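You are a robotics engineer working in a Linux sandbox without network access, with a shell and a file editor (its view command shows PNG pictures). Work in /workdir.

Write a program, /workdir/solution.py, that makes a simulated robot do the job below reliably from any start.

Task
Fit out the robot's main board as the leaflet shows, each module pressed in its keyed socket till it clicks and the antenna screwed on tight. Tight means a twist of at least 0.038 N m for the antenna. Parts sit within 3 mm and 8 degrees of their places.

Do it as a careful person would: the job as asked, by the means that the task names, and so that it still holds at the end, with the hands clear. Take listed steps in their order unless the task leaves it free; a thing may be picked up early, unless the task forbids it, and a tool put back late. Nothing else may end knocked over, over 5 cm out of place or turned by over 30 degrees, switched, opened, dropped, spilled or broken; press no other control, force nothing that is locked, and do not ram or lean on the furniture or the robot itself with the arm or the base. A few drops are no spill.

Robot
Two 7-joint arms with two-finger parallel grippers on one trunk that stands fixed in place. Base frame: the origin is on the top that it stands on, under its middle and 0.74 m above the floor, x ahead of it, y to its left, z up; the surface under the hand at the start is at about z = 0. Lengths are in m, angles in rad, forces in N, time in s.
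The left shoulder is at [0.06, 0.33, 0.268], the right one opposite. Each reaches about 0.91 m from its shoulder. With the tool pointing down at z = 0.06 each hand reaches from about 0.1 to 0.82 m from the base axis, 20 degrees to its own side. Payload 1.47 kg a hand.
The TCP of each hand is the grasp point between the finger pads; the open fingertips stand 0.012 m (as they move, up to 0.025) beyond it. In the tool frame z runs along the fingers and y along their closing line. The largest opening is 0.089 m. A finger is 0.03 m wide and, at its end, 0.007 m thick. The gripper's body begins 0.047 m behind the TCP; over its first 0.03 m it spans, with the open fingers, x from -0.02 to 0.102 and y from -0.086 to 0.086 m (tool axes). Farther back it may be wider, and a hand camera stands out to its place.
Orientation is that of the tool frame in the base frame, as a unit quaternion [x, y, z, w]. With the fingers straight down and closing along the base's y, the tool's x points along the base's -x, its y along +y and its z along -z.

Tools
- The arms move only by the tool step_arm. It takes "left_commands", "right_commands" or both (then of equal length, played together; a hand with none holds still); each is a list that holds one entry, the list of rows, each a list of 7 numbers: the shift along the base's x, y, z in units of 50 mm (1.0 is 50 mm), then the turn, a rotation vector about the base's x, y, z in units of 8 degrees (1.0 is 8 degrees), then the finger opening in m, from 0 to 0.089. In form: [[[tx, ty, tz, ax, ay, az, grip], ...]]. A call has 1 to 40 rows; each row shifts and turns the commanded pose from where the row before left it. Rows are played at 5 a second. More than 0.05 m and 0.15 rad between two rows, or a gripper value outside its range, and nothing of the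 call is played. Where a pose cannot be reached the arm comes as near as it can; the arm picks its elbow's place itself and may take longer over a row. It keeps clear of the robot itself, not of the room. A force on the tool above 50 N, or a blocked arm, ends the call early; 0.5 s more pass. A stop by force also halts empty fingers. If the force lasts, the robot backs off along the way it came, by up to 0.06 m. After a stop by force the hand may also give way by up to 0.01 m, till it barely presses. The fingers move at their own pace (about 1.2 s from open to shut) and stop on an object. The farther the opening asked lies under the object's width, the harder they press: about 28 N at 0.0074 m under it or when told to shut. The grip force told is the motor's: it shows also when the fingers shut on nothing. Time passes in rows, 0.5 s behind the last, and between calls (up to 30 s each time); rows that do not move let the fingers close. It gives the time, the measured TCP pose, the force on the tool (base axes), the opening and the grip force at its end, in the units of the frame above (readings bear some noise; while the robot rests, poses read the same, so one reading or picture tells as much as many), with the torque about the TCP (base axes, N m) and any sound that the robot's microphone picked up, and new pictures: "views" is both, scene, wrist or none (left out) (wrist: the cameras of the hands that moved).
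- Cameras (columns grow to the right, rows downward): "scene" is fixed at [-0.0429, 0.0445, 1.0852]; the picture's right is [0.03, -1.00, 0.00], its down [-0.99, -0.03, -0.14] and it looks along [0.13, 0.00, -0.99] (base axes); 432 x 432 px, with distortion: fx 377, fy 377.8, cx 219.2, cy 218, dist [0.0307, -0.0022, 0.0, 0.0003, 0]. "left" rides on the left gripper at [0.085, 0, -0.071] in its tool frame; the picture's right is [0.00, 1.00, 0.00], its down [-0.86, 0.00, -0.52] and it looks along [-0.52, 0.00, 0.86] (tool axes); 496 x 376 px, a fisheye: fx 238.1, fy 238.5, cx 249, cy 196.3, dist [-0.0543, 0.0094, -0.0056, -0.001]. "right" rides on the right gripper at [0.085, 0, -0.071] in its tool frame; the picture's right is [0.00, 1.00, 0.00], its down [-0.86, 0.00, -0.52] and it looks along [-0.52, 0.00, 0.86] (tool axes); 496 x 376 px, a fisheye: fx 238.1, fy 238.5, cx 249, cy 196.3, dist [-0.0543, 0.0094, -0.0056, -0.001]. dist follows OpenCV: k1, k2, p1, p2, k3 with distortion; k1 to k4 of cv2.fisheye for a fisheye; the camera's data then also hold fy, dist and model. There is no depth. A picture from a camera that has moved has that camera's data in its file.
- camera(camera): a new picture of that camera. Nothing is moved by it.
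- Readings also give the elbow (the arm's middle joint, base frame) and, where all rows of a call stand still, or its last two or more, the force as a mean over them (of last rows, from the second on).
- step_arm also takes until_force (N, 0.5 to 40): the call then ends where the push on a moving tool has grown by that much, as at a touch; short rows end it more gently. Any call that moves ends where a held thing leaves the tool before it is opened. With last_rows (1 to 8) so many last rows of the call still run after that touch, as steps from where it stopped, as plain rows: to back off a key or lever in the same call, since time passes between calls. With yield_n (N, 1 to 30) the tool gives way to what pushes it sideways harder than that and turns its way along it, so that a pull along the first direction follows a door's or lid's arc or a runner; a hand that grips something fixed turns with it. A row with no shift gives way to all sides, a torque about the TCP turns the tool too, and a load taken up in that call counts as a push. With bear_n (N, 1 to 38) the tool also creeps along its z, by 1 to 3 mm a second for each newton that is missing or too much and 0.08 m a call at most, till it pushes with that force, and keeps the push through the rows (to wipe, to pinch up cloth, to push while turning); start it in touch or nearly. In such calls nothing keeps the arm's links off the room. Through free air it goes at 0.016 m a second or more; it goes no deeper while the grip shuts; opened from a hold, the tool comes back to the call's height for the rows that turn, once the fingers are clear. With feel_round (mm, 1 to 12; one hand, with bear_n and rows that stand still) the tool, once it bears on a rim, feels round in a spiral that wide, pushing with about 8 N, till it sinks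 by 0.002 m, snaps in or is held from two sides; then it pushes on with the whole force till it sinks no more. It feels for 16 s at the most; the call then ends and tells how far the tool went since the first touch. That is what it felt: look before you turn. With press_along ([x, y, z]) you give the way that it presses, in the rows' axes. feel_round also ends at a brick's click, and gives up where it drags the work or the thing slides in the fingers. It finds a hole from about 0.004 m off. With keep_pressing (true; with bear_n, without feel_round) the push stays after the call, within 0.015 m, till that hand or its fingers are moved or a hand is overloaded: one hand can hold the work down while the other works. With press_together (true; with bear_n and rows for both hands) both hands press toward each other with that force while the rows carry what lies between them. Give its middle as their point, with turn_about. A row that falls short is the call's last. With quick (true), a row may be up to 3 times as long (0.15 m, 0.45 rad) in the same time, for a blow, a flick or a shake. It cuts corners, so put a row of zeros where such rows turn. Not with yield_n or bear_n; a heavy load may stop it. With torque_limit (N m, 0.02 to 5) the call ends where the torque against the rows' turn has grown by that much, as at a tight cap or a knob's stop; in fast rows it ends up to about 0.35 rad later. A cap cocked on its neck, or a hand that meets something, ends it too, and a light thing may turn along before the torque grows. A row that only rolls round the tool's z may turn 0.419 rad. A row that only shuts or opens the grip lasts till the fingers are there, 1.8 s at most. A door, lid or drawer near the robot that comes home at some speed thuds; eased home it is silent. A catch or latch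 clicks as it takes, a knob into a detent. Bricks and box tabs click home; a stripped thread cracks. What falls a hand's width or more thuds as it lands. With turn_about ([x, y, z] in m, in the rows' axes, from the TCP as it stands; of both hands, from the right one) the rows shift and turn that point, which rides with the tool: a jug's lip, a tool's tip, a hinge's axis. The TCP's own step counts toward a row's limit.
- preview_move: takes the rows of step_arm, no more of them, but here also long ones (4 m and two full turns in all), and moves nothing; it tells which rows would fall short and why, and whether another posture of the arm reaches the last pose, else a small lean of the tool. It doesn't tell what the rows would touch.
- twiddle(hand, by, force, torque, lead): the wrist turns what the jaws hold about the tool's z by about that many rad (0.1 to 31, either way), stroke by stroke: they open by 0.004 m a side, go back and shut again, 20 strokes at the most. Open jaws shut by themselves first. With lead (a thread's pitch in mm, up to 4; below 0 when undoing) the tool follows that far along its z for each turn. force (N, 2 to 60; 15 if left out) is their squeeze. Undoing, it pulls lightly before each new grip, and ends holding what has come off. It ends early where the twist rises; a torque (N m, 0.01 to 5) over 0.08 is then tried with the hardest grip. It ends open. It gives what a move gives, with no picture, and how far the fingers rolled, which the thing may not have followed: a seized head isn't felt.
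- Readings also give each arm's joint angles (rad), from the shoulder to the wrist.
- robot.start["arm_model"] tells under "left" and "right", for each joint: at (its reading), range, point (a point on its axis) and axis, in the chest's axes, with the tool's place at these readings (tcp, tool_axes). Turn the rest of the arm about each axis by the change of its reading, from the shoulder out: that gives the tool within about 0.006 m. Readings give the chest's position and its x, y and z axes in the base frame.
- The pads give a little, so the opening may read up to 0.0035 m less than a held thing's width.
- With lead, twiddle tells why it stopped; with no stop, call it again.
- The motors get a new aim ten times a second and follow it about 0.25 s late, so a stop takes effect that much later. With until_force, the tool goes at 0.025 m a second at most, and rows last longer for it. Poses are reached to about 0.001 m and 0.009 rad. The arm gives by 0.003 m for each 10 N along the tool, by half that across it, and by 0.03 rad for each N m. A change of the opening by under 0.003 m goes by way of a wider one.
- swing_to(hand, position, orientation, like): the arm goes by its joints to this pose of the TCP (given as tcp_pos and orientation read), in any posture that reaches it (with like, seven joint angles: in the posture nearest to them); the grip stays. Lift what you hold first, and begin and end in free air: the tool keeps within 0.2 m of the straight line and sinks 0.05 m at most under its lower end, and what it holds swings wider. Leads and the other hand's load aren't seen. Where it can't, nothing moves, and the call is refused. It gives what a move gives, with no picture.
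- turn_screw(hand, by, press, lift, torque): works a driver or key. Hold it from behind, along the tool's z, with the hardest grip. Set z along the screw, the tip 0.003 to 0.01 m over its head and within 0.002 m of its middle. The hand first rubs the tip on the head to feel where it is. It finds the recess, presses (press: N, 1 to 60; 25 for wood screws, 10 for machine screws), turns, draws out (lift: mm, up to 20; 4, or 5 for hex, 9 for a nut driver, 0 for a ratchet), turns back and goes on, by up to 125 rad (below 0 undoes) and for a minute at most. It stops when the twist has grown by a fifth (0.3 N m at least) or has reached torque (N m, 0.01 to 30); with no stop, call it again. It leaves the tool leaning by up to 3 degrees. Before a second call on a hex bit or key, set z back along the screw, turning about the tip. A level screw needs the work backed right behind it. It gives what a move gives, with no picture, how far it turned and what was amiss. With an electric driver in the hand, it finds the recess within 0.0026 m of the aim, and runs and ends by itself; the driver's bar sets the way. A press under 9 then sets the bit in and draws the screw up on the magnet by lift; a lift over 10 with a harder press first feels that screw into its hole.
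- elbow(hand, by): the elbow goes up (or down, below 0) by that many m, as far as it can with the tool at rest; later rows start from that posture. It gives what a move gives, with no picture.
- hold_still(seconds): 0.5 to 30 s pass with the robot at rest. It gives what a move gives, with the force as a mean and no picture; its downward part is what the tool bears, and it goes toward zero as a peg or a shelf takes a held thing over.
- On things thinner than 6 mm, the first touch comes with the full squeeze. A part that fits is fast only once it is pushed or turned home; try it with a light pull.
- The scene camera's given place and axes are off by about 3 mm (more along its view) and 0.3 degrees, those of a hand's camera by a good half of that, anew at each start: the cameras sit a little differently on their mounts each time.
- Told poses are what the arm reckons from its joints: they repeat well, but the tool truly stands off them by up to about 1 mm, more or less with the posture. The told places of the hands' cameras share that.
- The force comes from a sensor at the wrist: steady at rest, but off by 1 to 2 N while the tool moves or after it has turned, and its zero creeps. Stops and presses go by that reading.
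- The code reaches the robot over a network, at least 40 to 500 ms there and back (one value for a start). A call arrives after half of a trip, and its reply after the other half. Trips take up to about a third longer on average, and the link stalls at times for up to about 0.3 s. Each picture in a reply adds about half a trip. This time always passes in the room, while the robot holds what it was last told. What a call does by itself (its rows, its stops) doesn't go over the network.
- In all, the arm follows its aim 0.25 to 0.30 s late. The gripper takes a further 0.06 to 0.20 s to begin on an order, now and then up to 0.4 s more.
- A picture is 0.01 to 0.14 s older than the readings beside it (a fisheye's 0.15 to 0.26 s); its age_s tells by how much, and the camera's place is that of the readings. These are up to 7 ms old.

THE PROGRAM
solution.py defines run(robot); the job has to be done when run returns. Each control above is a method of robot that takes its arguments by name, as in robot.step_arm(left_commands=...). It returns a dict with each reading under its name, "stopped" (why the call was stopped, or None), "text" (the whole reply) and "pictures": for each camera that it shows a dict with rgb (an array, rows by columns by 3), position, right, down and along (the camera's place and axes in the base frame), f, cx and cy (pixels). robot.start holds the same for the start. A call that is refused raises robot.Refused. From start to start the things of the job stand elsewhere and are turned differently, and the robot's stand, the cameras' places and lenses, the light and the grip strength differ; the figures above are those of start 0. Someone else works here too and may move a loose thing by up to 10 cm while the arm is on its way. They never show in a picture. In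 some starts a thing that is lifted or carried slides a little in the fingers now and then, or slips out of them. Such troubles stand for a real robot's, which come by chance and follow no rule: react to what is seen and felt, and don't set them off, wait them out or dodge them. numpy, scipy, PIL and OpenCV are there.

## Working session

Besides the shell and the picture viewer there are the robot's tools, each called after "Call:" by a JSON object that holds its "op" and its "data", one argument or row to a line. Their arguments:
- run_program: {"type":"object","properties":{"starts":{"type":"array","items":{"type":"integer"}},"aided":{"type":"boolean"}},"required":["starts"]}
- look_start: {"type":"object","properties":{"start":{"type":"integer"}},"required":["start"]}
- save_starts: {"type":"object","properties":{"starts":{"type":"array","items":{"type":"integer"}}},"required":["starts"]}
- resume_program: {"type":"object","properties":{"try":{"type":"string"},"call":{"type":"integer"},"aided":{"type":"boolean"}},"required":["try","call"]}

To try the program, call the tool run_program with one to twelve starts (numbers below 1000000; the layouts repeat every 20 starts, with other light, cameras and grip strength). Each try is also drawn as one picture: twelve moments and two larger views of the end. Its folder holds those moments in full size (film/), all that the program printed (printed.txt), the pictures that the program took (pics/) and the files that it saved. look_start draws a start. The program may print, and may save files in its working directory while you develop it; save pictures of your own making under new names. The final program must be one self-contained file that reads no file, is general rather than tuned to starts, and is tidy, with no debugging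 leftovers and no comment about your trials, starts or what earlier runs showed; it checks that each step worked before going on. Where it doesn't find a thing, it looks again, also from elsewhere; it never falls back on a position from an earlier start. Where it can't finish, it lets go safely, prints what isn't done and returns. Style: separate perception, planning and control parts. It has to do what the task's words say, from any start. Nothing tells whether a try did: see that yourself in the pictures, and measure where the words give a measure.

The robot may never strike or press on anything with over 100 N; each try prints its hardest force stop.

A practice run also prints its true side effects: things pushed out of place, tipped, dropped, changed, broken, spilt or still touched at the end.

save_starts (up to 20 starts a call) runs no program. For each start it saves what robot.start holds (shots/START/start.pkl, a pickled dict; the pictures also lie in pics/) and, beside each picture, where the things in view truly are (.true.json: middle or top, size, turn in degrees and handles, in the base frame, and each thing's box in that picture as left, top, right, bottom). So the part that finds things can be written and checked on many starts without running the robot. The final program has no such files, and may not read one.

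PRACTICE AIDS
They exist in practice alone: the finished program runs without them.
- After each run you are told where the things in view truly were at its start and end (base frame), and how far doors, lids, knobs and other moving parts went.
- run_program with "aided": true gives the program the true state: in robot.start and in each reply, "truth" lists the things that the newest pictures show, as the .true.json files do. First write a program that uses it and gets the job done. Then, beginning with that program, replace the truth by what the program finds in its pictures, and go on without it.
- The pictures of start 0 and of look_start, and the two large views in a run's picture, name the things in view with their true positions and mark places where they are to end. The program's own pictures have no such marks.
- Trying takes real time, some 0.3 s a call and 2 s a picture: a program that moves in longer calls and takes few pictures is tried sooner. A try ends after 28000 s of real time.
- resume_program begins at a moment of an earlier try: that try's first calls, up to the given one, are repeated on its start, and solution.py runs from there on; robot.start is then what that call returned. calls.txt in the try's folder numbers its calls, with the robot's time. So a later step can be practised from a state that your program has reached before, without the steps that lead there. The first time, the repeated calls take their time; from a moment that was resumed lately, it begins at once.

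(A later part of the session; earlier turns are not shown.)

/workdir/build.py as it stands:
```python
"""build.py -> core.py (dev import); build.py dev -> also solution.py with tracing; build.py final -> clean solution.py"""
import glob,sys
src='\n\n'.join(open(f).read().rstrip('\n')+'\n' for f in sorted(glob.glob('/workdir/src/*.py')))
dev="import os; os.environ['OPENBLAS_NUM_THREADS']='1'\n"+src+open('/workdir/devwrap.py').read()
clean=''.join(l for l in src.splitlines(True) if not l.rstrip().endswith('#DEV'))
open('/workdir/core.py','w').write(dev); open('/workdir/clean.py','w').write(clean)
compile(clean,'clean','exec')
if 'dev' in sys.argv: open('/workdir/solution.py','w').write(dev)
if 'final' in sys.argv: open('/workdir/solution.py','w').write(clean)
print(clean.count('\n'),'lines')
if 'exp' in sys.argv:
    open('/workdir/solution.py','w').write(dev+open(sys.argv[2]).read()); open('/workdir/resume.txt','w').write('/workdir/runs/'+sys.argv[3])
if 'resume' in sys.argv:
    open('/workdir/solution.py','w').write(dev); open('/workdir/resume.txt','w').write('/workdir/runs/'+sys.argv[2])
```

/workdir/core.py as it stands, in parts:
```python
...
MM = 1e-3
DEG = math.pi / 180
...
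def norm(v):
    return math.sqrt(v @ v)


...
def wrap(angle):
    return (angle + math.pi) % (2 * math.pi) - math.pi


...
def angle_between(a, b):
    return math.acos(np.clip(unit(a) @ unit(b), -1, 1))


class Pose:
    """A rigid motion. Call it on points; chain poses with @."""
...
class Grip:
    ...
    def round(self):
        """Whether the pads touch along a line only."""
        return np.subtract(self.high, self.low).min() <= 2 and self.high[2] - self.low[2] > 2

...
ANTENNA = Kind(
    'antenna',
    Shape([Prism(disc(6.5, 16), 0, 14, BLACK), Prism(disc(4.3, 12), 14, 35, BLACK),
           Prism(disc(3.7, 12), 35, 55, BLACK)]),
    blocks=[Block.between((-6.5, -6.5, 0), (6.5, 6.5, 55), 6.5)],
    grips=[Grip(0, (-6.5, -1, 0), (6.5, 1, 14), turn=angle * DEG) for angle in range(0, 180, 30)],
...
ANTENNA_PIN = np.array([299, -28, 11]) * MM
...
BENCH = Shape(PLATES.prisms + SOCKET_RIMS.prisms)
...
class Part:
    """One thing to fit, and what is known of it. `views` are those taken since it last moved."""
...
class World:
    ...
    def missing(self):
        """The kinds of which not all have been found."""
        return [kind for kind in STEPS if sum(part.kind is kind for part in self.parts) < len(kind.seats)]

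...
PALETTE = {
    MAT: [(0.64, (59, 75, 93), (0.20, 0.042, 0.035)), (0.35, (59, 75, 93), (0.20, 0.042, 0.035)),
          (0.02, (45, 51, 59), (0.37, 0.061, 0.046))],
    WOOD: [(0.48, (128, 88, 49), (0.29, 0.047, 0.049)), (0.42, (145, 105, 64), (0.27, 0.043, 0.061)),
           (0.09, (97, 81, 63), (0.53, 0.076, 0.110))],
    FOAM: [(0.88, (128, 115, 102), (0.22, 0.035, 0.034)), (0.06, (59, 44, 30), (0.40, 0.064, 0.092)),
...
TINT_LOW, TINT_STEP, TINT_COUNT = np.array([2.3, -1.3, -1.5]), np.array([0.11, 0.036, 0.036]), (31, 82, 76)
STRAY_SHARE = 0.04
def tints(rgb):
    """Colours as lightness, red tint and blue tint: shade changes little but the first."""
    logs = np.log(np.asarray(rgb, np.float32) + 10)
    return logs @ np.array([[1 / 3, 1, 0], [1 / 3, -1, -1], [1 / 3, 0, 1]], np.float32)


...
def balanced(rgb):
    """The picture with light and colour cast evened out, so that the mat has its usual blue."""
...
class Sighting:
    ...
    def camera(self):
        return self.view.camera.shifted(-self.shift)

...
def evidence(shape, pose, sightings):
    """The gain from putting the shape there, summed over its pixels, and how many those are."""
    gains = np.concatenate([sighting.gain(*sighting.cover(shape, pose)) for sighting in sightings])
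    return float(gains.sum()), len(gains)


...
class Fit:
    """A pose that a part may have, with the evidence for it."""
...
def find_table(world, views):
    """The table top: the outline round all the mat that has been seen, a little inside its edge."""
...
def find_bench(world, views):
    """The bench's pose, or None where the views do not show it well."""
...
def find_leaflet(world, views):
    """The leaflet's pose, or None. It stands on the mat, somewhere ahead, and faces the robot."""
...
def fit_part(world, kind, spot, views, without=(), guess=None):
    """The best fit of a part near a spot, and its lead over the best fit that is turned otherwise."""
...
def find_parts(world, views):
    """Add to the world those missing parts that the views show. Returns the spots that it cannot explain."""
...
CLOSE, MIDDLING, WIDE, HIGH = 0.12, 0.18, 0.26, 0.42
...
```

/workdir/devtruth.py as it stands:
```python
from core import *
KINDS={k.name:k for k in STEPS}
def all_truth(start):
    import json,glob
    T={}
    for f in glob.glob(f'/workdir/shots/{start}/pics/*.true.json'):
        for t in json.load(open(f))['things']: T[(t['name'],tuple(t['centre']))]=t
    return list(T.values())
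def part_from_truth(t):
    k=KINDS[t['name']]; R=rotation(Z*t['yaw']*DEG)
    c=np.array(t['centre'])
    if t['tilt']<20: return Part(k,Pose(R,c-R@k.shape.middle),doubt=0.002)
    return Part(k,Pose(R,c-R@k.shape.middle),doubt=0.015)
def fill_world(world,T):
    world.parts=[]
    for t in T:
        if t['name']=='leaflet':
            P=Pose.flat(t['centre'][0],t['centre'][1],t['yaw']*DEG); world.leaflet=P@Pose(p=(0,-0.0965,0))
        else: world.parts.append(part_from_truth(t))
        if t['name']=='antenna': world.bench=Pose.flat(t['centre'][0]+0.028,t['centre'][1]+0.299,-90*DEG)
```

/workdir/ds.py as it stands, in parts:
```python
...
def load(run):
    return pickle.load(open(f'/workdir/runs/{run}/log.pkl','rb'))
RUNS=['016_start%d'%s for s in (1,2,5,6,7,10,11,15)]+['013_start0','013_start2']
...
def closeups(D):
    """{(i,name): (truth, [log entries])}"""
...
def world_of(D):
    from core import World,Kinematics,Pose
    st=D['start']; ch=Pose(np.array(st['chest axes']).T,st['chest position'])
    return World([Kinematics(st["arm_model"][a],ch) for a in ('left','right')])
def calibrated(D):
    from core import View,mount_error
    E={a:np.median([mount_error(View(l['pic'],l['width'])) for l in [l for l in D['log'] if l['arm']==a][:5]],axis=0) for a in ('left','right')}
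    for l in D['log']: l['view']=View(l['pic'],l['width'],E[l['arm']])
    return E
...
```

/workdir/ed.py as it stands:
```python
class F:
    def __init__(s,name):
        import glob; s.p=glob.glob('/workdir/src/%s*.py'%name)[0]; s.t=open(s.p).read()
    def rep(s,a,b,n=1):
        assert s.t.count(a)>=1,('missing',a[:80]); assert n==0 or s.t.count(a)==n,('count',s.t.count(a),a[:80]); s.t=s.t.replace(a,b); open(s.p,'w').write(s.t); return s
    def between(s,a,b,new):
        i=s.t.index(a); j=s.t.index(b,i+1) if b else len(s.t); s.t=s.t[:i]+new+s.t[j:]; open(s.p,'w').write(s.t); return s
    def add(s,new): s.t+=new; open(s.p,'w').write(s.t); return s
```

```bash
cd /workdir; ls runs; du -sh runs; df -h . | tail -1; cat runs/017_start9/trace.txt | cut -c1-220 | head -150
```

```text
002_start1
003_start0
004_start9
005_start9
006_start9
007_start9
008_start9
009_start9
010_start9
011_start9
012_start0
012_start3
012_start9
013_start0
013_start2
014_start2
015_start2
016_start1
016_start10
016_start11
016_start15
016_start2
016_start5
016_start6
016_start7
017_start12
017_start9
018_start9
019_start9
020_start9
021_start9
770M	runs
/dev/vda        252G  2.3G   79G   3% /
   0    0.0 ROUND gyro module real 1 cpu 1
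   1    1.9    . step_arm l 4  [409.6 215.9 319.2] w 0.0888 PIC [left joints allow a turn about the tool's z of: [0.349, -6.283]]
   2    3.2    . step_arm r 3  [ 362.8 -147.   349.7] w 0.0888 PIC [right joints allow a turn about the tool's z of: [6.283, -1.745]]
   2    3.2 bench 1.92 48749
   2    3.2 leaflet 1.68 59342
   2    3.2 ROUND gyro module real 7 cpu 3
   4    9.9    . step_arm r 18  [ 236.1 -710.2  329.3] w 0.0888  [right joints allow a turn about the tool's z of: [4.887, -1.92]]
   4    9.9 go right [ 0.2375 -0.7106  0.33  ] legs [17] twist 1.36
   5   12.3    . swing_to r   [ 235.9 -710.2  329.1] w 0.0888  
   7   16.2    . step_arm l 16  [178.  491.5 157.6] w 0.0888 PIC [left joints allow a turn about the tool's z of: [1.571, -6.283]]
   7   16.2 go left [0.1786 0.4927 0.1594] legs [14] twist 0.87
   8   18.1    . swing_to l   [178.2 491.7 157.6] w 0.0888  
  10   20.9    . step_arm l 10  [521.4 460.6 187.1] w 0.0888 PIC [left joints allow a turn about the tool's z of: [0.698, -5.411]]
  10   20.9 go left [0.5207 0.4617 0.1886] legs [8] twist 0.48
  12   23.4    . step_arm l 8  [552.1 210.2 188. ] w 0.0888 PIC [left joints allow a turn about the tool's z of: [1.396, -5.411]]
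  12   23.4 go left [0.5513 0.2109 0.1887] legs [6] twist 0.69
  14   26.1    . step_arm l 9  [263.2 169.1 187. ] w 0.0888 PIC [left joints allow a turn about the tool's z of: [1.745, -3.84]]
  14   26.1 go left [0.2626 0.169  0.1888] legs [7] twist 0.57
  16   28.6    . step_arm l 8  [215.3 -93.7 185.3] w 0.0888 PIC [left joints allow a turn about the tool's z of: [0.524, -5.76]]
  16   28.6 go left [ 0.2153 -0.0924  0.1854] legs [6] twist 1.25
  17   30.9    . swing_to l   [215.3 -93.6 185.3] w 0.0888  
  19   33.3    . step_arm l 8  [476.1 -71.8 172.3] w 0.0888 PIC [left joints allow a turn about the tool's z of: [0.873, -5.585]]
  19   33.3 go left [ 0.475  -0.0712  0.1733] legs [6] twist 0.40
  21   35.3    . step_arm l 6  [ 484.8 -134.1  151. ] w 0.0888 PIC [left joints allow a turn about the tool's z of: [1.571, -5.061]]
  21   35.3 go left [ 0.4842 -0.1331  0.1517] legs [4] twist 0.31
  23   37.8    . step_arm l 8  [ 262.8 -217.4  175.9] w 0.0888 PIC [left joints allow a turn about the tool's z of: [1.571, 0.0]]
  23   37.8 go left [ 0.2623 -0.2162  0.178 ] legs [6] twist 0.52
  23   37.8    spot [ 0.252 -0.096] 4.69 [('rel', 6135, 4.6)]
  23   37.8    spot [ 0.476 -0.024] 4.64 [('gyr', 1744, 1.7) ('dri', -2081, -0.6) ('rad', 6548, 4.0)]
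  23   37.8    spot [ 0.516 -0.216] 4.64 [('pro', 27589, 5.1)]
  23   37.8    spot [0.18  0.032] 4.5 [('cap', 7491, 3.8)]
  23   37.8    spot [0.192 0.124] 4.49 [('gyr', 1156, 1.4) ('fus', 1714, 1.7) ('dri', 7488, 3.9)]
  23   37.8    spot [0.524 0.34 ] 4.35 [('gyr', 1296, 1.4) ('fus', 2447, 2.2) ('dri', 7241, 3.7)]
  23   37.8    spot [0.468 0.104] 4.33 [('gyr', 2332, 2.3) ('dri', 9373, 4.0)]
  23   37.8    spot [0.46  0.208] 4.26 [('fus', 4729, 4.6) ('dri', -3112, -1.3)]
  23   37.8    spot [0.124 0.144] 4.19 []
  23   37.8    spot [ 0.392 -0.076] 3.97 [('gyr', 5397, 4.4)]
  23   37.8    spot [ 0.16  -0.104] 3.82 [('cap', 6957, 3.5)]
  23   37.8    spot [0.24 0.06] 3.12 [('dri', -171, -0.1)]
  23   37.8    spot [0.24  0.088] 3.11 [('dri', -919, -0.7)]
  23   37.8    spot [0.24  0.036] 3.03 [('dri', -259, -0.2)]
  23   37.8    spot [0.332 0.152] 1.64 [('dri', -3765, -3.8)]
  23   37.8    spot [0.364 0.152] 1.37 [('dri', -2416, -3.5)]
  23   37.8    spot [0.404 0.152] 1.31 [('dri', -8572, -4.2)]
  23   37.8    spot [0.284 0.152] 1.27 [('dri', -6771, -4.4)]
  23   37.8    spot [0.24  0.152] 1.26 [('dri', -10211, -4.5)]
  23   37.8    spot [0.34 0.  ] 1.23 [('dri', -8154, -3.1)]
  23   37.8    spot [0.304 0.152] 1.22 [('dri', -3542, -3.8)]
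  23   37.8    spot [0.432 0.056] 1.18 [('dri', -5793, -3.6)]
  23   37.8    spot [ 0.344 -0.28 ] 1.14 [('dri', -4906, -2.5)]
  23   37.8    spot [0.404 0.3  ] 1.09 [('dri', -6083, -3.1)]
  23   37.8    spot [ 0.328 -0.264] 1.09 [('dri', -2012, -2.5)]
  23   37.8    spot [0.124 0.144] 4.19 []
  23   37.8    spot [0.332 0.152] 1.64 [('dri', -3765, -3.8)]
  23   37.8    spot [0.24  0.084] 1.58 [('dri', -982, -0.8)]
  23   37.8    spot [0.24  0.064] 1.58 [('dri', -190, -0.1)]
  23   37.8    spot [0.24 0.04] 1.55 [('dri', -14, -0.0)]
  23   37.8    spot [0.364 0.152] 1.37 [('dri', -2416, -3.5)]
  23   37.8    spot [0.404 0.152] 1.31 [('dri', -8572, -4.2)]
  23   37.8    spot [0.284 0.152] 1.27 [('dri', -6771, -4.4)]
  23   37.8    spot [0.24  0.152] 1.26 [('dri', -10211, -4.5)]
  23   37.8    spot [0.304 0.152] 1.22 [('dri', -3542, -3.8)]
  23   37.8    spot [0.432 0.056] 1.18 [('dri', -5793, -3.6)]
  23   37.8    spot [0.104 0.196] 1.01 []
  23   37.8    spot [ 0.432 -0.012] 1 [('dri', -3756, -2.8)]
  23   37.8    spot [ 0.296 -0.024] 0.99 [('dri', -4752, -3.9)]
  23   37.8    spot [0.324 0.02 ] 0.97 [('dri', -9236, -3.2)]
  23   37.8    spot [0.368 0.056] 0.96 [('fus', -2576, -2.2) ('dri', -4341, -2.0)]
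  23   37.8    spot [0.408 0.308] 0.95 [('dri', -4925, -2.8)]
  23   37.8    spot [ 0.256 -0.284] 0.94 [('dri', -4099, -4.4)]
  23   37.8    spot [ 0.392 -0.004] 0.92 [('dri', -5368, -3.3)]
  23   37.8    spot [0.408 0.376] 0.92 [('dri', -10026, -3.4)]
  23   37.8    spot [ 0.284 -0.284] 0.91 [('dri', -3956, -2.9)]
  25   61.0    . step_arm l 10  [209.2 100.3  88.5] w 0.0888 PIC [left joints allow a turn about the tool's z of: [1.745, -6.109]]
  25   61.0 go left [0.2085 0.1009 0.0887] legs [8] twist 0.36
  27   68.5    . step_arm l 33  [136.6 143.9  92. ] w 0.0888 PIC [left joints allow a turn about the tool's z of: [3.491, -3.142]]
  27   68.5 go left [0.1363 0.144  0.093 ] legs [1 27 1] twist 0.65
  29   73.7    . step_arm l 16  [ -0.1 159.6  40.3] w 0.0888 PIC [left joints allow a turn about the tool's z of: [5.934, 0.0]]
  29   73.7 go left [-0.0005  0.1613  0.0412] legs [11 2] twist 0.90
  29   73.7    spot [0.092 0.192] 4.44 [('fus', 18771, 4.9) ('dri', -9029, -1.2)]
  29   73.7    spot [0.132 0.14 ] 4.39 [('dri', 33233, 4.0)]
  29   73.7 survey [] 
     antenna at 0.300 -0.250 0.038 tilt 0 TRUE-EST(1.8 1.0 -0.4 tilt 0 yaw 0.0) 
     relay at 0.252 -0.097 0.019 tilt 1 TRUE-EST(0.7 -0.9 -0.5 tilt 0 yaw 0.4) 
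     radio module at 0.478 -0.025 0.013 tilt 0 TRUE-EST(0.7 -0.6 -0.1 tilt 0 yaw -0.1) 
     processor board at 0.503 -0.227 0.014 tilt 0 TRUE-EST(1.2 -0.5 -1.0 tilt 0 yaw -0.8) 
     capacitor at 0.182 0.034 0.024 tilt 0 TRUE-EST(0.9 -0.4 -1.0 tilt 0 yaw -0.6) 
     driver card at 0.194 0.127 0.022 tilt 0 TRUE-EST(0.9 -1.2 -0.7 tilt 0 yaw -0.2) 
     driver card at 0.522 0.342 0.022 tilt 0 TRUE-EST(0.9 -1.0 -0.8 tilt 0 yaw -0.7) 
     driver card at 0.467 0.099 0.022 tilt 0 TRUE-EST(-0.1 -1.3 -0.7 tilt 0 yaw 0.5) 
     fuse at 0.461 0.207 0.013 tilt 0 TRUE-EST(-0.4 -1.0 0.6 tilt 0 yaw 179.7) 
     gyro module at 0.392 -0.078 0.008 tilt 4 TRUE-EST(0.6 -0.7 -0.5 tilt 0 yaw -0.1) 
     capacitor at 0.164 -0.106 0.024 tilt 0 TRUE-EST(0.5 -0.9 -0.9 tilt 0 yaw -0.1) 
     fuse at 0.091 0.190 0.015 tilt 0 TRUE-EST(0.3 -0.7 -0.7 tilt 0 yaw 179.4) 
     driver card at 0.129 0.140 0.021 tilt 0 TRUE-EST(0.0 -0.8 -0.2 tilt 0 yaw 0.4)
  29   73.7 ROUND gyro module real 87 cpu 27
  30   78.4    . swing_to l   [  0.2 159.7  40.3] w 0.0888  
  32   84.2    . step_arm l 25  [ 393.2 -123.    48.6] w 0.0888 PIC [left joints allow a turn about the tool's z of: [6.109, -1.047]]
  32   84.2 go left [ 0.3924 -0.1226  0.0503] legs [3 3 11 3] twist 0.61
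  34   88.6    . step_arm l 18  [379.6 -80.   66.6] w 0.0888 PIC [left joints allow a turn about the tool's z of: [4.363, -2.793]]
  34   88.6 go left [ 0.3802 -0.0783  0.0682] legs [16] twist 0.19
  34   88.6 examine gyro module q 3.8 lead 1502 [5.52 2.14] at 0.392 -0.079 0.009 tilt 4 TRUE-EST(0.9 -0.5 -1.1 tilt 0 yaw 0.7)
  34   88.6 PICK gyro module left moves 1 axis 1 tilt 4 opening 0.036 tcp [ 0.3939 -0.0758  0.035 ]
  36   96.4    . step_arm l 21  [395.8 -76.3  54. ] w 0.0355 PIC [left joints allow a turn about the tool's z of: [6.109, -1.222]]
  36   96.4 go left [ 0.3954 -0.0757  0.055 ] legs [16 1] twist 0.58
  36   96.4 sight gyro module 5.03 (mm 0.1 0.0 -0.0 deg -0.1 -0.3 -0.3) at 0.392 -0.078 0.009 tilt 4 TRUE-EST(0.8 -0.5 -1.1 tilt 0 yaw 1.0)
  37   99.4    . step_arm l 10 {'until_force': 7} [394.6 -76.5  34.5] w 0.0355 PIC [left joints allow a turn about the tool's z of: [6.109, -1.222]]
  37   99.4 sight gyro module 4.32 (mm 0.1 -0.0 0.0 deg 0.0 -0.1 -0.1) at 0.392 -0.079 0.009 tilt 4 TRUE-EST(0.7 -0.5 -1.1 tilt 0 yaw 1.0)
  38  101.3    . step_arm l 2  [394.6 -76.5  34.5] w 0.0223  [left joints allow a turn about the tool's z of: [6.109, -1.222]]
  39  102.8    . step_arm l 4  [396.  -76.4  54.2] w 0.0223 PIC [left joints allow a turn about the tool's z of: [6.109, -1.222]]
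  39  102.8 held firm 2390 slid 2270 area 1390 (mm 0.2 -0.2 0.2 deg -0.0 0.0 0.0) (mm 0.1 -0.2 0.6 deg -0.0 0.9 0.0)
  39  102.8 sight_held gyro module q 1.6 at 0.393 -0.078 0.029 tilt 4 TRUE-EST(0.5 -0.8 -0.8 tilt 0 yaw 1.1)
  39  102.8 ROUND gyro module real 112 cpu 30
  39  102.8 DROP gyro module seat 0 tilt 0 part tilt 0 [0.3334 0.0508 0.0279]
  41  110.0    . step_arm l 31  [333.7  48.8  81.6] w 0.0223 PIC [left joints allow a turn about the tool's z of: [2.269, -3.84]]
  41  110.0 go left [0.3332 0.0487 0.0828] legs [2 24 1] twist 0.37
  41  110.0 held firm 2288 slid 2331 area 1400 (mm -0.0 0.1 0.1 deg -0.0 0.0 0.0) (mm -1.2 0.1 1.5 deg -0.0 -0.0 0.0)
  41  110.0 sight_held gyro module q 1.5 at 0.333 0.051 0.056 tilt 0 TRUE-EST(-0.1 -0.4 -1.0 tilt 4 yaw 0.8)
  41  110.0 bench (mm 0.4 -0.4 -0.3 deg -0.0 -0.0 -0.0)
  42  112.8    . step_arm l 21 {'until_force': 3} [334.4  48.1  68.1] w 0.0223  [left joints allow a turn about the tool's z of: [2.269, -3.84] stopped in row 9 (left hand): force]
  43  116.3    . step_arm l 3 {'bear_n': 15, 'feel_round': 3} [334.8  48.1  60.6] w 0.0221  [left joints allow a turn about the tool's z of: [2.269, -3.84] the left tool went since the first touch: [-0.0005, -0.0001, -0.
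  43  116.3 pressed {'force': 15, 'feel_round': 3} height -0.9 side [-0.6152  0.4579] True F [-0.94, 2.29, 7.48] T [0.06, -0.07, 0.0]
  44  117.5    . step_arm l 2  [334.8  48.1  60.5] w 0.036  [left joints allow a turn about the tool's z of: [2.269, -3.84]]
  45  118.9    . step_arm l 4  [335.1  48.3  80.1] w 0.036 PIC [left joints allow a turn about the tool's z of: [2.269, -3.84]]
  45  118.9 sits gyro module q 3.7 area 1143 (mm 0.4 0.0 -0.4 deg -0.5 -0.3 0.2) at 0.334 0.051 0.035 tilt 1 TRUE-EST(-0.2 -0.5 -1.3 tilt 0 yaw -0.2)
  45  118.9 ROUND processor board real 126 cpu 31
  47  122.4    . step_arm l 10  [ 461.  -154.9   61.8] w 0.036 PIC [left joints allow a turn about the tool's z of: [3.316, -3.665]]
  47  122.4 go left [ 0.4605 -0.1542  0.063 ] legs [6 1] twist 0.31
  49  125.7    . step_arm l 12  [ 464.  -159.3   52.2] w 0.036 PIC [left joints allow a turn about the tool's z of: [2.269, -4.538]]
  49  125.7 go left [ 0.4644 -0.1582  0.0523] legs [10] twist 0.26
  49  125.7 examine processor board q 5.4 lead 24879 [5.47 5.2] at 0.503 -0.227 0.014 tilt 0 TRUE-EST(0.7 -0.7 -1.0 tilt 0 yaw -0.3)
  49  125.7 PICK processor board right moves 1 axis 0 tilt 0 opening 0.06 tcp [ 0.5033 -0.2273  0.034 ]
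  51  131.9    . step_arm l 22  [237.7 710.1 329.3] w 0.036  [left joints allow a turn about the tool's z of: [2.793, -4.189]]
  51  131.9 go left [0.2373 0.7107 0.33  ] legs [21] twist 1.62
  52  134.4    . swing_to l   [238.  710.3 329. ] w 0.036  
  54  139.2    . step_arm r 17  [ 503.9 -226.7   58.9] w 0.06 PIC [right joints allow a turn about the tool's z of: [2.793, -4.014]]
  54  139.2 go right [ 0.5033 -0.2273  0.0583] legs [14] twist 0.85
  54  139.2 sight processor board 5.09 (mm 0.8 -2.1 -0.6 deg 0.0 -0.0 -0.0) at 0.504 -0.229 0.013 tilt 0 TRUE-EST(-0.2 1.5 -0.4 tilt 0 yaw -0.2)
  55  142.5    . step_arm r 11 {'until_force': 7} [ 502.8 -229.2   33.8] w 0.06 PIC [right joints allow a turn about the tool's z of: [2.793, -4.014]]
  55  142.5 sight processor board 4.92 (mm -0.0 0.2 -0.3 deg 0.0 0.0 -0.0) at 0.504 -0.229 0.013 tilt 0 TRUE-EST(-0.1 1.3 -0.1 tilt 0 yaw -0.2)
  56  144.6    . step_arm r 2  [ 503.1 -228.9   34.1] w 0.0461  [right joints allow a turn about the tool's z of: [2.793, -4.014]]
  57  146.2    . step_arm r 5  [ 502.4 -229.2   58.1] w 0.0461 PIC [right joints allow a turn about the tool's z of: [2.793, -4.014]]
  57  146.2 held firm 39273 slid 39247 area 8186 (mm -0.3 0.1 0.1 deg -0.0 0.0 0.1) (mm -0.5 0.1 0.3 deg -0.0 -0.2 0.1)
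  57  146.2 sight_held processor board q 4.7 at 0.504 -0.230 0.037 tilt 0 TRUE-EST(-0.7 1.8 -0.0 tilt 0 yaw -0.1)
  57  146.2 ROUND processor board real 147 cpu 33
  57  146.2 DROP processor board seat 0 tilt 0 part tilt 0 [0.3334 0.0508 0.0279]
  59  148.0    . step_arm r 3  [ 503.  -228.9  128.7] w 0.0461  [right joints allow a turn about the tool's z of: [2.793, -3.84]]
  60  150.0    . swing_to r   [ 503.2 -229.1  129. ] w 0.0461  
  62  156.0    . step_arm r 26  [333.3  49.8  84.6] w 0.0461 PIC [right joints allow a turn about the tool's z of: [5.236, -1.047]]
  62  156.0 go right [0.3337 0.0508 0.0853] legs [22 1] twist 0.44
```

```bash
cd /workdir; grep -n "sight\|SETBACK\|examine" runs/017_start12/trace.txt | head -12 | cut -c1-200; ls runs/017_start12/pics | grep png | head -40 | tr '\n' ' '; cat mont.py
```

```text
99:  36   89.8 examine gyro module q 4.5 lead 1228 [5.24 3.9] at 0.379 -0.190 0.012 tilt 3 TRUE-EST(-0.2 1.0 -0.3 tilt 3 yaw -0.5)
103:  38   94.8 sight gyro module 2.07 (mm -0.2 -0.3 0.1 deg 0.1 -0.1 -0.0) at 0.379 -0.190 0.012 tilt 3 TRUE-EST(0.0 1.3 -0.4 tilt 3 yaw -0.5)
105:  39   98.0 sight gyro module -0.467 (mm 0.0 0.3 -0.1 deg -0.0 0.1 0.0) at 0.379 -0.190 0.012 tilt 3 TRUE-EST(0.0 1.0 -0.3 tilt 3 yaw -0.5)
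107:  40   99.8 SETBACK the gyro module is not as it was seen before
113:  44  105.9 examine gyro module q 4.4 lead 1782 [5.53 3.62] at 0.380 -0.189 0.013 tilt 2 TRUE-EST(-0.7 0.4 -0.9 tilt 3 yaw 0.5)
118:  46  110.6 sight gyro module 2.98 (mm 0.0 0.0 0.0 deg -0.1 0.1 -0.1) at 0.380 -0.189 0.013 tilt 2 TRUE-EST(-0.7 0.4 -0.9 tilt 3 yaw 0.6)
120:  47  113.8 sight gyro module -0.461 (mm -0.0 -0.0 0.1 deg 0.1 -0.1 0.0) at 0.380 -0.189 0.013 tilt 2 TRUE-EST(-0.7 0.4 -1.0 tilt 3 yaw 0.6)
122:  48  115.6 SETBACK the gyro module is not as it was seen before
128:  52  121.7 examine gyro module q 4.4 lead 1497 [5.58 3.61] at 0.380 -0.190 0.013 tilt 2 TRUE-EST(-0.6 0.7 -0.7 tilt 3 yaw 0.2)
133:  54  126.4 sight gyro module 2.51 (mm -0.4 0.1 0.2 deg 0.0 0.1 0.0) at 0.379 -0.190 0.013 tilt 2 TRUE-EST(-0.2 0.6 -1.0 tilt 3 yaw 0.2)
135:  55  129.5 sight gyro module -0.304 (mm 0.1 0.1 0.1 deg 0.1 -0.0 0.0) at 0.379 -0.190 0.013 tilt 2 TRUE-EST(-0.3 0.5 -1.0 tilt 3 yaw 0.2)
137:  56  131.3 SETBACK the gyro module is not as it was seen before
000_left.png 000_right.png 000_scene.png 001_left.png 002_right.png 013_left.png 016_left.png 018_left.png 021_left.png 023_left.png 026_left.png 028_left.png 031_left.png 034_left.png 036_left.png 039_left.png 043_left.png 045_left.png 048_left.png 050_left.png 054_left.png 056_left.png 059_left.png 060_left.png 064_left.png 066_left.png 069_left.png 070_left.png 074_left.png 076_left.png 079_left.png 080_left.png 084_left.png 086_left.png 089_left.png 090_left.png 094_left.png 096_left.png 098_left.png 100_left.png import cv2, numpy as np, sys
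def mont(files, out, scale=2, cols=2, crop=None):
    ims=[]
    for f in files:
        im=cv2.imread(f) if isinstance(f,str) else f
        if crop: im=im[crop[1]:crop[3],crop[0]:crop[2]]
        ims.append(cv2.resize(im,None,fx=scale,fy=scale,interpolation=cv2.INTER_CUBIC) if scale!=1 else im)
    h=max(i.shape[0] for i in ims); w=max(i.shape[1] for i in ims)
    ims=[cv2.copyMakeBorder(i,0,h-i.shape[0],0,w-i.shape[1],cv2.BORDER_CONSTANT) for i in ims]
    while len(ims)%cols: ims.append(np.zeros_like(ims[0]))
    cv2.imwrite(out,np.vstack([np.hstack(ims[i:i+cols]) for i in range(0,len(ims),cols)]))
if __name__=='__main__':
    mont(sys.argv[4:],sys.argv[1],float(sys.argv[2]),int(sys.argv[3]))
```

```bash
cd /workdir; P=runs/017_start12/pics; Q=runs/017_start9/pics; ls $Q | grep png | tr '\n' ' '; python3 mont.py v/a.png 1 3 $P/056_left.png $P/059_left.png $P/060_left.png $Q/$(ls $Q | grep png | sed -n 20p) $Q/$(ls $Q | grep png | sed -n 22p) $Q/$(ls $Q | grep png | sed -n 23p)
```

```text
000_left.png 000_right.png 000_scene.png 001_left.png 002_right.png 009_left.png 013_left.png 015_left.png 018_left.png 020_left.png 024_left.png 026_left.png 029_left.png 032_left.png 034_left.png 037_left.png 041_left.png 044_left.png 047_left.png 049_left.png 051_left.png 054_left.png 060_left.png 062_left.png 065_left.png 071_right.png 073_right.png 075_right.png 081_right.png 087_right.png 089_right.png 091_right.png 094_right.png 095_right.png 098_right.png 100_right.png 105_right.png 110_right.png 113_right.png 115_right.png 118_right.png 120_right.png 122_right.png 123_right.png 126_right.png 128_right.png 133_right.png 135_right.png 137_right.png 142_right.png 144_right.png 146_right.png 147_right.png 150_right.png 152_right.png 154_right.png 156_right.png 161_right.png 163_right.png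 165_right.png 167_right.png 169_right.png 171_right.png 174_right.png 179_right.png 184_right.png 186_right.png 188_right.png 190_right.png 192_right.png 194_right.png 198_right.png 
```

View /workdir/v/a.png

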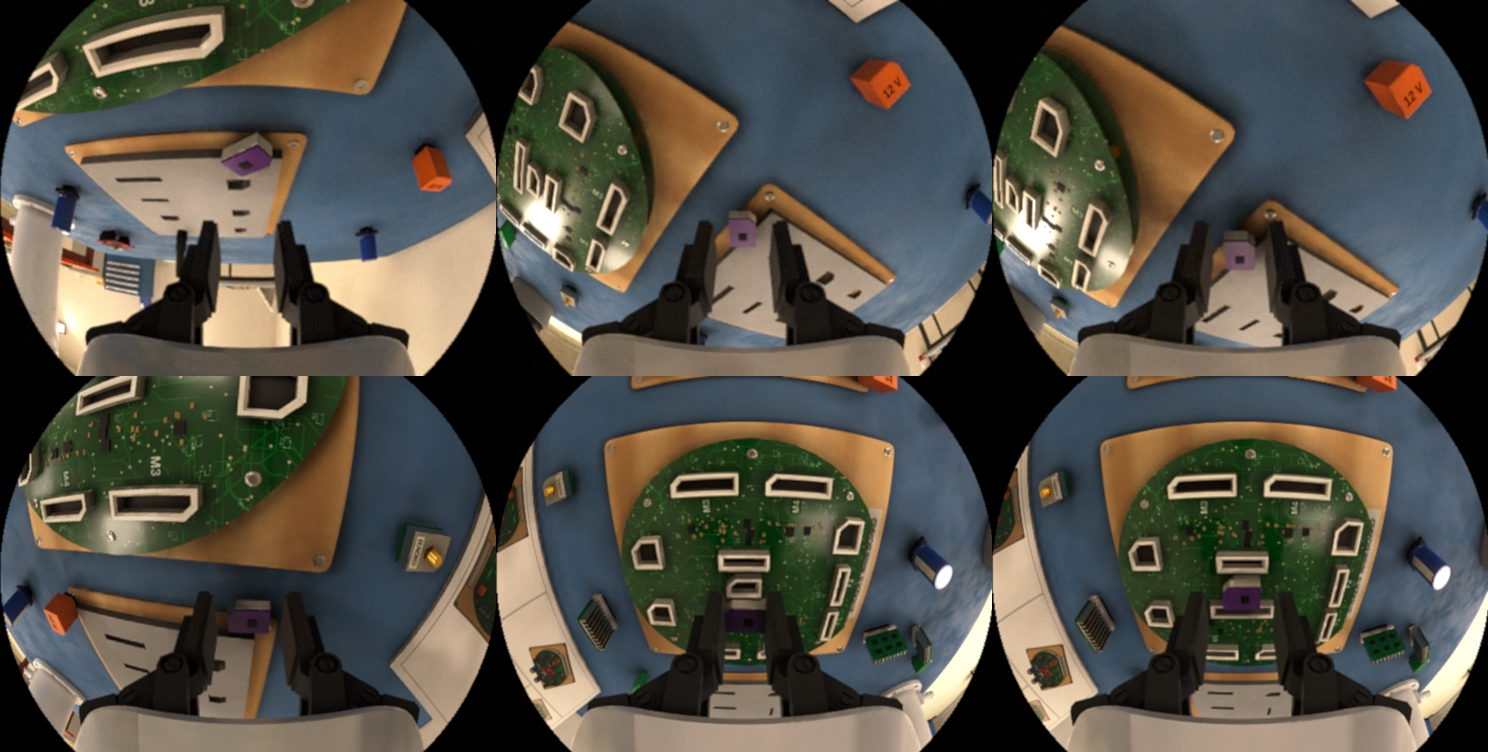

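```bash
cd /workdir; cat t7.py; cat fitall.py | head -50; cat > t10.py <<'E'
from core import *
for f,pts in (('runs/017_start12/pics/060_left.png',[(240,245),(238,260),(246,236)]),('runs/017_start9/pics/062_left.png',[(235,243),(258,243),(246,228)]),('runs/017_start9/pics/054_left.png',[(236,243),(262,243),(246,229)])):
    im=balanced(cv2.imread(f)[...,::-1])
    for x,y in pts:
        c=im[y-1:y+2,x-1:x+2].mean((0,1)); print(c.round(),tints(c),tints(im[y-2:y+3,x-2:x+3].reshape(-1,3)).std(0))
E
python3 t10.py
```

```text
from ds import *
from core import *
import time,sys
np.set_printoptions(precision=3,suppress=True,linewidth=220)
for ri in map(int,sys.argv[1:]):
    r=RUNS[ri]; D=load(r); W=world_of(D); E=calibrated(D)
    vs=[l['view'] for l in D['log'] if l['tag'] in('rise','high','survey')]
    W.bench=find_bench(W,vs[:5]); W.leaflet=find_leaflet(W,vs[:5]); t0=time.time(); W.table=find_table(W,vs)
    W.parts.append(Part(ANTENNA,W.bench@Pose(p=ANTENNA_PIN)))
    find_parts(W,vs)
    print(r,'t %.0f'%(time.time()-t0),'missing',[k.name for k in W.missing()])
    for p in W.parts[1:]:
        t=min([t for t in D['truth'] if t['name']==p.kind.name],key=lambda t:norm(p.middle-t['centre']))
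        tilt=angle_between(p.pose.R[:,2],Z)/DEG; d=norm(p.middle-t['centre']); ye=abs(wrap((p.pose.yaw-t['yaw']*DEG)*(2 if p.kind.reversible else 1)))/DEG
        if d>0.004 or abs(tilt-t['tilt'])>8 or (tilt<45 and ye>10): print('  OFF',p.kind.name,p.middle,'d %.1f tilt %.0f/%.0f yawerr %.0f'%(d/MM,tilt,t['tilt'],ye))
from ds import *
from core import *
from devtruth import KINDS
import time,sys
rng=np.random.default_rng(1)
out=[]
for ri in map(int,sys.argv[2:]):
    r=RUNS[ri]; D=load(r); W=world_of(D); E=calibrated(D)
    a=[t for t in D['truth'] if t['name']=='antenna'][0]
    W.bench=Pose.flat(a['centre'][0]+.028,a['centre'][1]+.299,-90*DEG)
    for (i,nm),(t,ls) in closeups(D).items():
        if nm=='antenna': continue
        k=KINDS[nm]; c=np.array(t['centre']); spot=c+rng.normal(size=3)*0.004
        S=[Sighting(l['view'],W.things()+l['view'].hand,spot,k.shape.reach+0.02) for l in ls]
        F=fit_part(W,k,spot,S); g,n,p,sh=F[0]
        tilt=angle_between(p.R[:,2],Z)/DEG
        ok=abs(tilt-t['tilt'])<8 and (tilt>45 or abs(wrap((p.yaw-t['yaw']*DEG)*(2 if k.reversible else 1)))<12*DEG) and g/n>2.2
        alt=[f for f in F if f[2].angle_to(p)>30*DEG and not (k.reversible and abs(f[2].R[:,2]@p.R[:,2]-1)<0.1)]
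        out.append(dict(run=ri,i=i,name=nm,ok=ok,R=p.R,p=p.p,shifts=sh,q=g/n,truth=t,margin=g-alt[0][0] if alt else 9999,E=E,d=(p(k.shape.middle)-c),tilt=tilt,yaw=p.yaw/DEG))
        if not ok: print('BAD',r,i,nm,'tilt %.0f/%.0f yaw %.0f/%.0f q %.1f margin %.0f'%(tilt,t['tilt'],p.yaw/DEG,t['yaw'],g/n,out[-1]['margin']))
pickle.dump(out,open(sys.argv[1],'wb'))
[99. 78. 91.] [4.597  0.2115 0.136 ] [0.0156 0.01   0.0077]
[100.  76.  95.] [4.6027 0.2462 0.1932] [0.0217 0.0166 0.0213]
[72. 65. 56.] [ 4.308   0.0982 -0.1175] [0.018  0.0076 0.0125]
[63. 79. 97.] [ 4.4821 -0.1922  0.1869] [0.005  0.0061 0.0039]
[60. 78. 97.] [ 4.4632 -0.2323  0.1967] [0.0042 0.0069 0.0033]
[60. 78. 97.] [ 4.468  -0.2238  0.1899] [0.006  0.0048 0.0041]
[25. 13. 28.] [3.4344 0.4366 0.508 ] [0.0367 0.0172 0.0276]
[23. 12. 23.] [3.3627 0.3897 0.3875] [0.0566 0.0177 0.0301]
[126. 112.  93.] [ 4.7835  0.1119 -0.1629] [0.0341 0.0061 0.025 ]
```

```bash
cd /workdir; cat > reg.py <<'E'
"""perception regression on the stored datasets: python3 reg.py 0 1 2"""
from ds import *
from core import *
from devtruth import KINDS
import time,sys,core
core.trace=lambda *a:None
rng=np.random.default_rng(1)
def off(k,pose,t):
    tilt=angle_between(pose.R[:,2],Z)/DEG; d=norm(pose(k.shape.middle)-t['centre']); ye=abs(wrap((pose.yaw-t['yaw']*DEG)*len(k.twins)))/DEG
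    return (d>0.004 or abs(tilt-t['tilt'])>8 or (tilt<45 and ye>10)) and 'd %.1f tilt %.0f/%.0f yawerr %.0f'%(d/MM,tilt,t['tilt'],ye)
for ri in map(int,sys.argv[1:]):
    r=RUNS[ri]; D=load(r); W=world_of(D); E=calibrated(D)
    vs=[l['view'] for l in D['log'] if l['tag'] in('rise','high','survey')]
    W.bench=find_bench(W,vs[:5]); W.leaflet=find_leaflet(W,vs[:5]); t0=time.time(); W.table=find_table(W,vs)
    W.parts.append(Part(ANTENNA,W.bench@Pose(p=ANTENNA_PIN)))
    find_parts(W,vs); find_parts(W,vs) if W.missing() else 0
    print(r,'t %.0f'%(time.time()-t0),'missing',[k.name for k in W.missing()])
    for p in W.parts[1:]:
        t=min([t for t in D['truth'] if t['name']==p.kind.name],key=lambda t:norm(p.middle-t['centre']))
        if o:=off(p.kind,p.pose,t): print('  OFF',p.kind.name,p.middle,o)
    Q=[];L=[];T=[]
    for (i,nm),(t,ls) in closeups(D).items():
        if nm=='antenna': continue
        k=KINDS[nm]; c=np.array(t['centre']); spot=c+rng.normal(size=3)*0.002
        me=[p for p in W.parts if norm(p.middle-c)<0.015]
        fit,lead=fit_part(W,k,spot,[l['view'] for l in ls],me)
        Q.append(fit.quality); L.append(lead); T.append(abs(angle_between(fit.pose.R[:,2],Z)/DEG-t['tilt']))
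        if o:=off(k,fit.pose,t): print('  CLOSE BAD',nm,o,'q %.1f lead %.0f'%(fit.quality,lead))
    print('   close q',np.round(sorted(Q)[:4],1),'lead',np.round(sorted(L)[:4]),'tilt err',np.round(sorted(T)[-3:],1),flush=True)
E
cat > reg.sh <<'E'
python3 build.py; python3 reg.py 0 1 2 3 4 > o1.txt 2>&1 & python3 reg.py 5 6 7 8 9 > o2.txt 2>&1; wait; cat o1.txt o2.txt
E
time bash reg.sh
```

```text
2476 lines
016_start1 t 14 missing []
   close q [3.  3.3 3.5 3.7] lead [1099. 1633. 1690. 1708.] tilt err [0.9 1.1 3.5]
016_start2 t 30 missing ['relay', 'capacitor', 'driver card']
  OFF capacitor [ 0.3542 -0.1286  0.022 ] d 1.2 tilt 0/0 yawerr 176
  OFF gyro module [0.0183 0.1079 0.0078] d 2.3 tilt 0/0 yawerr 179
   close q [1.4 3.2 4.2 4.6] lead [ 368.  541.  715. 2456.] tilt err [0. 0. 0.]
016_start5 t 15 missing []
  OFF relay [ 0.4245 -0.2438  0.0149] d 1.3 tilt 19/0 yawerr 4
   close q [3.7 3.9 4.1 4.1] lead [ 711. 1806. 1907. 2103.] tilt err [0. 0. 0.]
016_start6 t 15 missing []
   close q [3.8 3.9 4.3 4.4] lead [ 170. 1470. 1902. 2558.] tilt err [0.  0.  0.1]
016_start7 t 26 missing []
   close q [1.2 3.6 4.  4.1] lead [  36. 1932. 1949. 2561.] tilt err [0.  0.2 1.6]
016_start10 t 12 missing []
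  OFF relay [ 0.2911 -0.1674  0.0128] d 4.4 tilt 66/0 yawerr 89
   close q [3.6 3.7 3.8 4.3] lead [1752. 1761. 2104. 2187.] tilt err [0.7 1.7 1.9]
016_start11 t 16 missing []
  CLOSE BAD gyro module d 2.6 tilt 56/66 yawerr 0 q 4.0 lead 524
   close q [3.7 3.9 4.  4.1] lead [ 524. 1014. 2189. 2364.] tilt err [0.  1.7 9.7]
016_start15 t 17 missing []
  OFF fuse [0.2761 0.284  0.0139] d 1.9 tilt 29/0 yawerr 9
   close q [3.4 3.7 3.9 4. ] lead [1038. 1069. 1396. 2167.] tilt err [0.6 0.7 2.3]
013_start0 t 23 missing ['relay', 'fuse']
  OFF driver card [0.5149 0.1172 0.0231] d 134.0 tilt 74/0 yawerr 57
  OFF driver card [0.5991 0.1334 0.0192] d 219.0 tilt 71/0 yawerr 28
  OFF driver card [0.5533 0.2258 0.0259] d 205.4 tilt 55/0 yawerr 103
  OFF driver card [0.5352 0.1666 0.0296] d 163.1 tilt 68/0 yawerr 109
  OFF radio module [0.1464 0.1445 0.0137] d 281.9 tilt 56/4 yawerr 77
  OFF gyro module [0.2922 0.121  0.0102] d 266.2 tilt 139/0 yawerr 34
   close q [3.5 3.9 4.9 4.9] lead [1165. 1380. 1524. 2868.] tilt err [0.  0.1 0.3]
013_start2 t 20 missing ['relay', 'capacitor']
  OFF driver card [ 0.415  -0.1765  0.0184] d 350.6 tilt 80/83 yawerr 121
  OFF driver card [ 0.4647 -0.157   0.0338] d 365.1 tilt 83/83 yawerr 87
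  OFF driver card [ 0.5145 -0.1756  0.0254] d 411.9 tilt 43/83 yawerr 142
  OFF radio module [ 0.4766 -0.1927  0.0204] d 339.8 tilt 23/0 yawerr 84
  OFF gyro module [ 0.4038 -0.0436  0.0155] d 416.5 tilt 108/0 yawerr 159
   close q [1.6 1.9 3.8 4.3] lead [ 763.  976. 1135. 1353.] tilt err [0. 0. 0.]
real	2m35.197s
user	4m54.399s
sys	0m5.587s
```

```bash
cd /workdir; cat > t10.py <<'E'
from ds import *
from core import *
for r in RUNS[8:]:
    D=load(r); W=world_of(D); E=calibrated(D)
    vs=[l['view'] for l in D['log'] if l['tag'] in('rise','high','survey')]
    print([l['tag'] for l in D['log']][:20],[np.round(v.camera.p,2) for v in vs[:5]])
    b=find_bench(W,vs[:5]); print(b and (b.p,b.yaw/DEG),[t['centre'] for t in D['truth'] if t['name']=='antenna'])
E
python3 t10.py
```

```text
['rise', 'rise', 'survey', 'survey', 'survey', 'survey', 'survey', 'survey', 'survey', 'survey', 'board', 'board', 'part 8 driver card', 'part 8 driver card', 'part 8 driver card', 'part 0 gyro module', 'part 0 gyro module', 'part 0 gyro module', 'part 2 fuse', 'part 2 fuse'] [array([0.34, 0.2 , 0.39]), array([ 0.29, -0.12,  0.41]), array([ 0.31, -0.27,  0.22]), array([ 0.17, -0.27,  0.25]), array([ 0.3 , -0.12,  0.22])]
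   0    0.0 bench 1.88 149749
(array([0.2784, 0.0005, 0.    ]), -89.95070141438168) [[0.252, -0.299, 0.038]]
['rise', 'rise', 'survey', 'survey', 'survey', 'survey', 'survey', 'survey', 'board', 'board', 'part 8 driver card', 'part 8 driver card', 'part 8 driver card', 'part 10 driver card', 'part 10 driver card', 'part 10 driver card', 'part 0 gyro module', 'part 0 gyro module', 'part 0 gyro module', 'part 9 driver card'] [array([0.29, 0.13, 0.4 ]), array([ 0.47, -0.33,  0.39]), array([ 0.38, -0.34,  0.26]), array([ 0.35, -0.18,  0.25]), array([ 0.16, -0.18,  0.24])]
   0    0.0 bench 1.95 108874
(array([ 0.2303, -0.0004,  0.0001]), -90.05078231098622) [[0.202, -0.299, 0.038]]
```

```bash
cd /workdir; python3 - <<'E'
from ed import F
F('30').between("@functools.lru_cache(maxsize=None)\ndef colour_odds","def balanced",'''@functools.lru_cache(maxsize=None)
def colour_odds():
    """By tint cell and colour: the log odds for that colour against any colour."""
    steps = [low + step * np.arange(count) for low, step, count in zip(TINT_LOW, TINT_STEP, TINT_COUNT)]
    density = np.zeros((*TINT_COUNT, UNKNOWN))
    for colour, mixture in PALETTE.items():
        lightings = [lighting for lighting in LIGHTINGS if colour not in MATT or not lighting[2]]
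        for (share, rgb, spread), (chance, shade, glare) in itertools.product(mixture, lightings):
            lit = shade * np.array(rgb) + glare * LAMP_RGB
            bells = [np.exp(-((values - middle) / width) ** 2 / 2) / width
                     for values, middle, width in zip(steps, tints(lit), np.multiply(spread, 1 + 0.4 * (1 - shade)))]
            density[..., colour] += share * chance * np.einsum('i,j,k->ijk', *bells)
    density = density.reshape(-1, UNKNOWN)
    odds = density / (density.mean(axis=1, keepdims=True) + 0.02)
    return np.c_[np.log(STRAY_SHARE + (1 - STRAY_SHARE) * odds), np.zeros(len(odds))].astype(np.float32)


''')
F('28').rep("MAT_RGB = np.array([60.0, 77.0, 95.0])\n","""MAT_RGB = np.array([60.0, 77.0, 95.0])
LAMP_RGB = np.array([1.0, 0.9, 0.78])
""").rep("# How each colour","""# A face may lie in shadow or mirror a lamp: how often, the share of light left, the glare added.
LIGHTINGS = ((0.72, 1.0, 0), (0.11, 0.6, 0), (0.07, 0.33, 0), (0.05, 0.8, 22), (0.035, 0.6, 50), (0.015, 0.7, 90))
MATT = (MAT, FOAM, PAPER)

# How each colour""")
F('34').rep("    fit = max((Fit(pose, *evidence(BENCH","    fit = max((Fit(pose, *evidence(BENCH")
E
sed -i "s/W.leaflet=find_leaflet(W,vs\[:5\])/W.leaflet=find_leaflet(W,vs[:5]) or [Pose.flat(t['centre'][0],t['centre'][1],t['yaw']*DEG)@Pose(p=(0,-0.0965,0)) for t in D['truth'] if t['name']=='leaflet'][0]/" reg.py; time bash reg.sh
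```

```text
2486 lines
016_start1 t 16 missing []
  OFF relay [ 0.2776 -0.4432  0.0086] d 9.0 tilt 90/0 yawerr 95
  OFF fuse [0.4673 0.2849 0.0131] d 1.1 tilt 11/0 yawerr 2
  OFF capacitor [ 0.5549 -0.229   0.022 ] d 2.3 tilt 0/0 yawerr 34
  OFF gyro module [ 0.2898 -0.1873  0.0096] d 2.8 tilt 2/2 yawerr 178
  OFF driver card [0.2495 0.1754 0.0237] d 2.1 tilt 11/0 yawerr 2
  CLOSE BAD driver card d 2.8 tilt 92/0 yawerr 1 q 2.8 lead 1161
   close q [2.6 2.7 2.8 2.8] lead [ 511. 1013. 1115. 1161.] tilt err [ 2.4  3.5 91.8]
016_start2 t 16 missing ['relay', 'capacitor']
  OFF gyro module [0.0183 0.1075 0.0078] d 2.4 tilt 0/0 yawerr 179
  OFF capacitor [ 0.3545 -0.1287  0.022 ] d 1.3 tilt 0/0 yawerr 178
   close q [3.3 4.  4.1 4.7] lead [  70.  291.  443. 1848.] tilt err [0. 0. 0.]
016_start5 t 13 missing []
  OFF relay [ 0.4234 -0.245   0.0157] d 3.1 tilt 29/0 yawerr 84
  OFF radio module [ 0.3596 -0.4691  0.012 ] d 2.3 tilt 0/0 yawerr 179
  CLOSE BAD driver card d 3.2 tilt 90/0 yawerr 2 q 3.0 lead 17
   close q [3.  3.  3.4 3.6] lead [  17.  381. 1147. 1822.] tilt err [ 0.   0.8 90. ]
016_start6 t 12 missing []
  OFF capacitor [ 0.2822 -0.4366  0.024 ] d 2.0 tilt 0/0 yawerr 178
   close q [3.6 3.7 4.2 4.3] lead [ 181.  785. 1695. 2356.] tilt err [0.  0.  0.1]
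016_start7 t 22 missing []
   close q [1.3 3.4 3.9 4. ] lead [  31. 1613. 1818. 1868.] tilt err [0.1 0.3 1.7]
016_start10 t 15 missing []
  OFF relay [ 0.2898 -0.1671  0.0137] d 3.0 tilt 48/0 yawerr 102
   close q [3.5 3.5 3.6 4.2] lead [1414. 1420. 1642. 1843.] tilt err [1.6 1.9 5. ]
016_start11 t 17 missing []
  OFF relay [ 0.2695 -0.4637  0.0156] d 2.6 tilt 19/0 yawerr 6
  CLOSE BAD gyro module d 2.5 tilt 56/66 yawerr 0 q 4.1 lead 494
   close q [3.6 3.7 4.  4.1] lead [ 494. 1044. 1464. 1657.] tilt err [0.  2.5 9.7]
016_start15 t 15 missing []
  OFF relay [ 0.3744 -0.2215  0.0145] d 1.8 tilt 21/0 yawerr 176
  OFF fuse [0.3345 0.2952 0.0144] d 2.7 tilt 31/0 yawerr 8
  OFF fuse [0.2765 0.2839 0.0139] d 1.5 tilt 29/0 yawerr 2
   close q [3.2 3.5 3.9 4. ] lead [ 774.  962. 1003. 2023.] tilt err [0.9 1.4 2.3]
013_start0 t 23 missing ['gyro module', 'relay', 'fuse']
   close q [2.1 3.5 4.  4.3] lead [481. 558. 834. 934.] tilt err [0.  0.5 0.6]
013_start2 t 42 missing ['relay', 'capacitor', 'driver card', 'radio module']
  OFF fuse [0.1706 0.1096 0.0177] d 5.1 tilt 169/180 yawerr 76
  OFF gyro module [0.0166 0.1083 0.0071] d 1.1 tilt 0/0 yawerr 178
   close q [1.5 1.9 3.6 4.1] lead [ 792.  929. 1094. 1151.] tilt err [0.  0.  0.2]
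real	2m52.531s
user	4m59.548s
sys	0m5.123s
```

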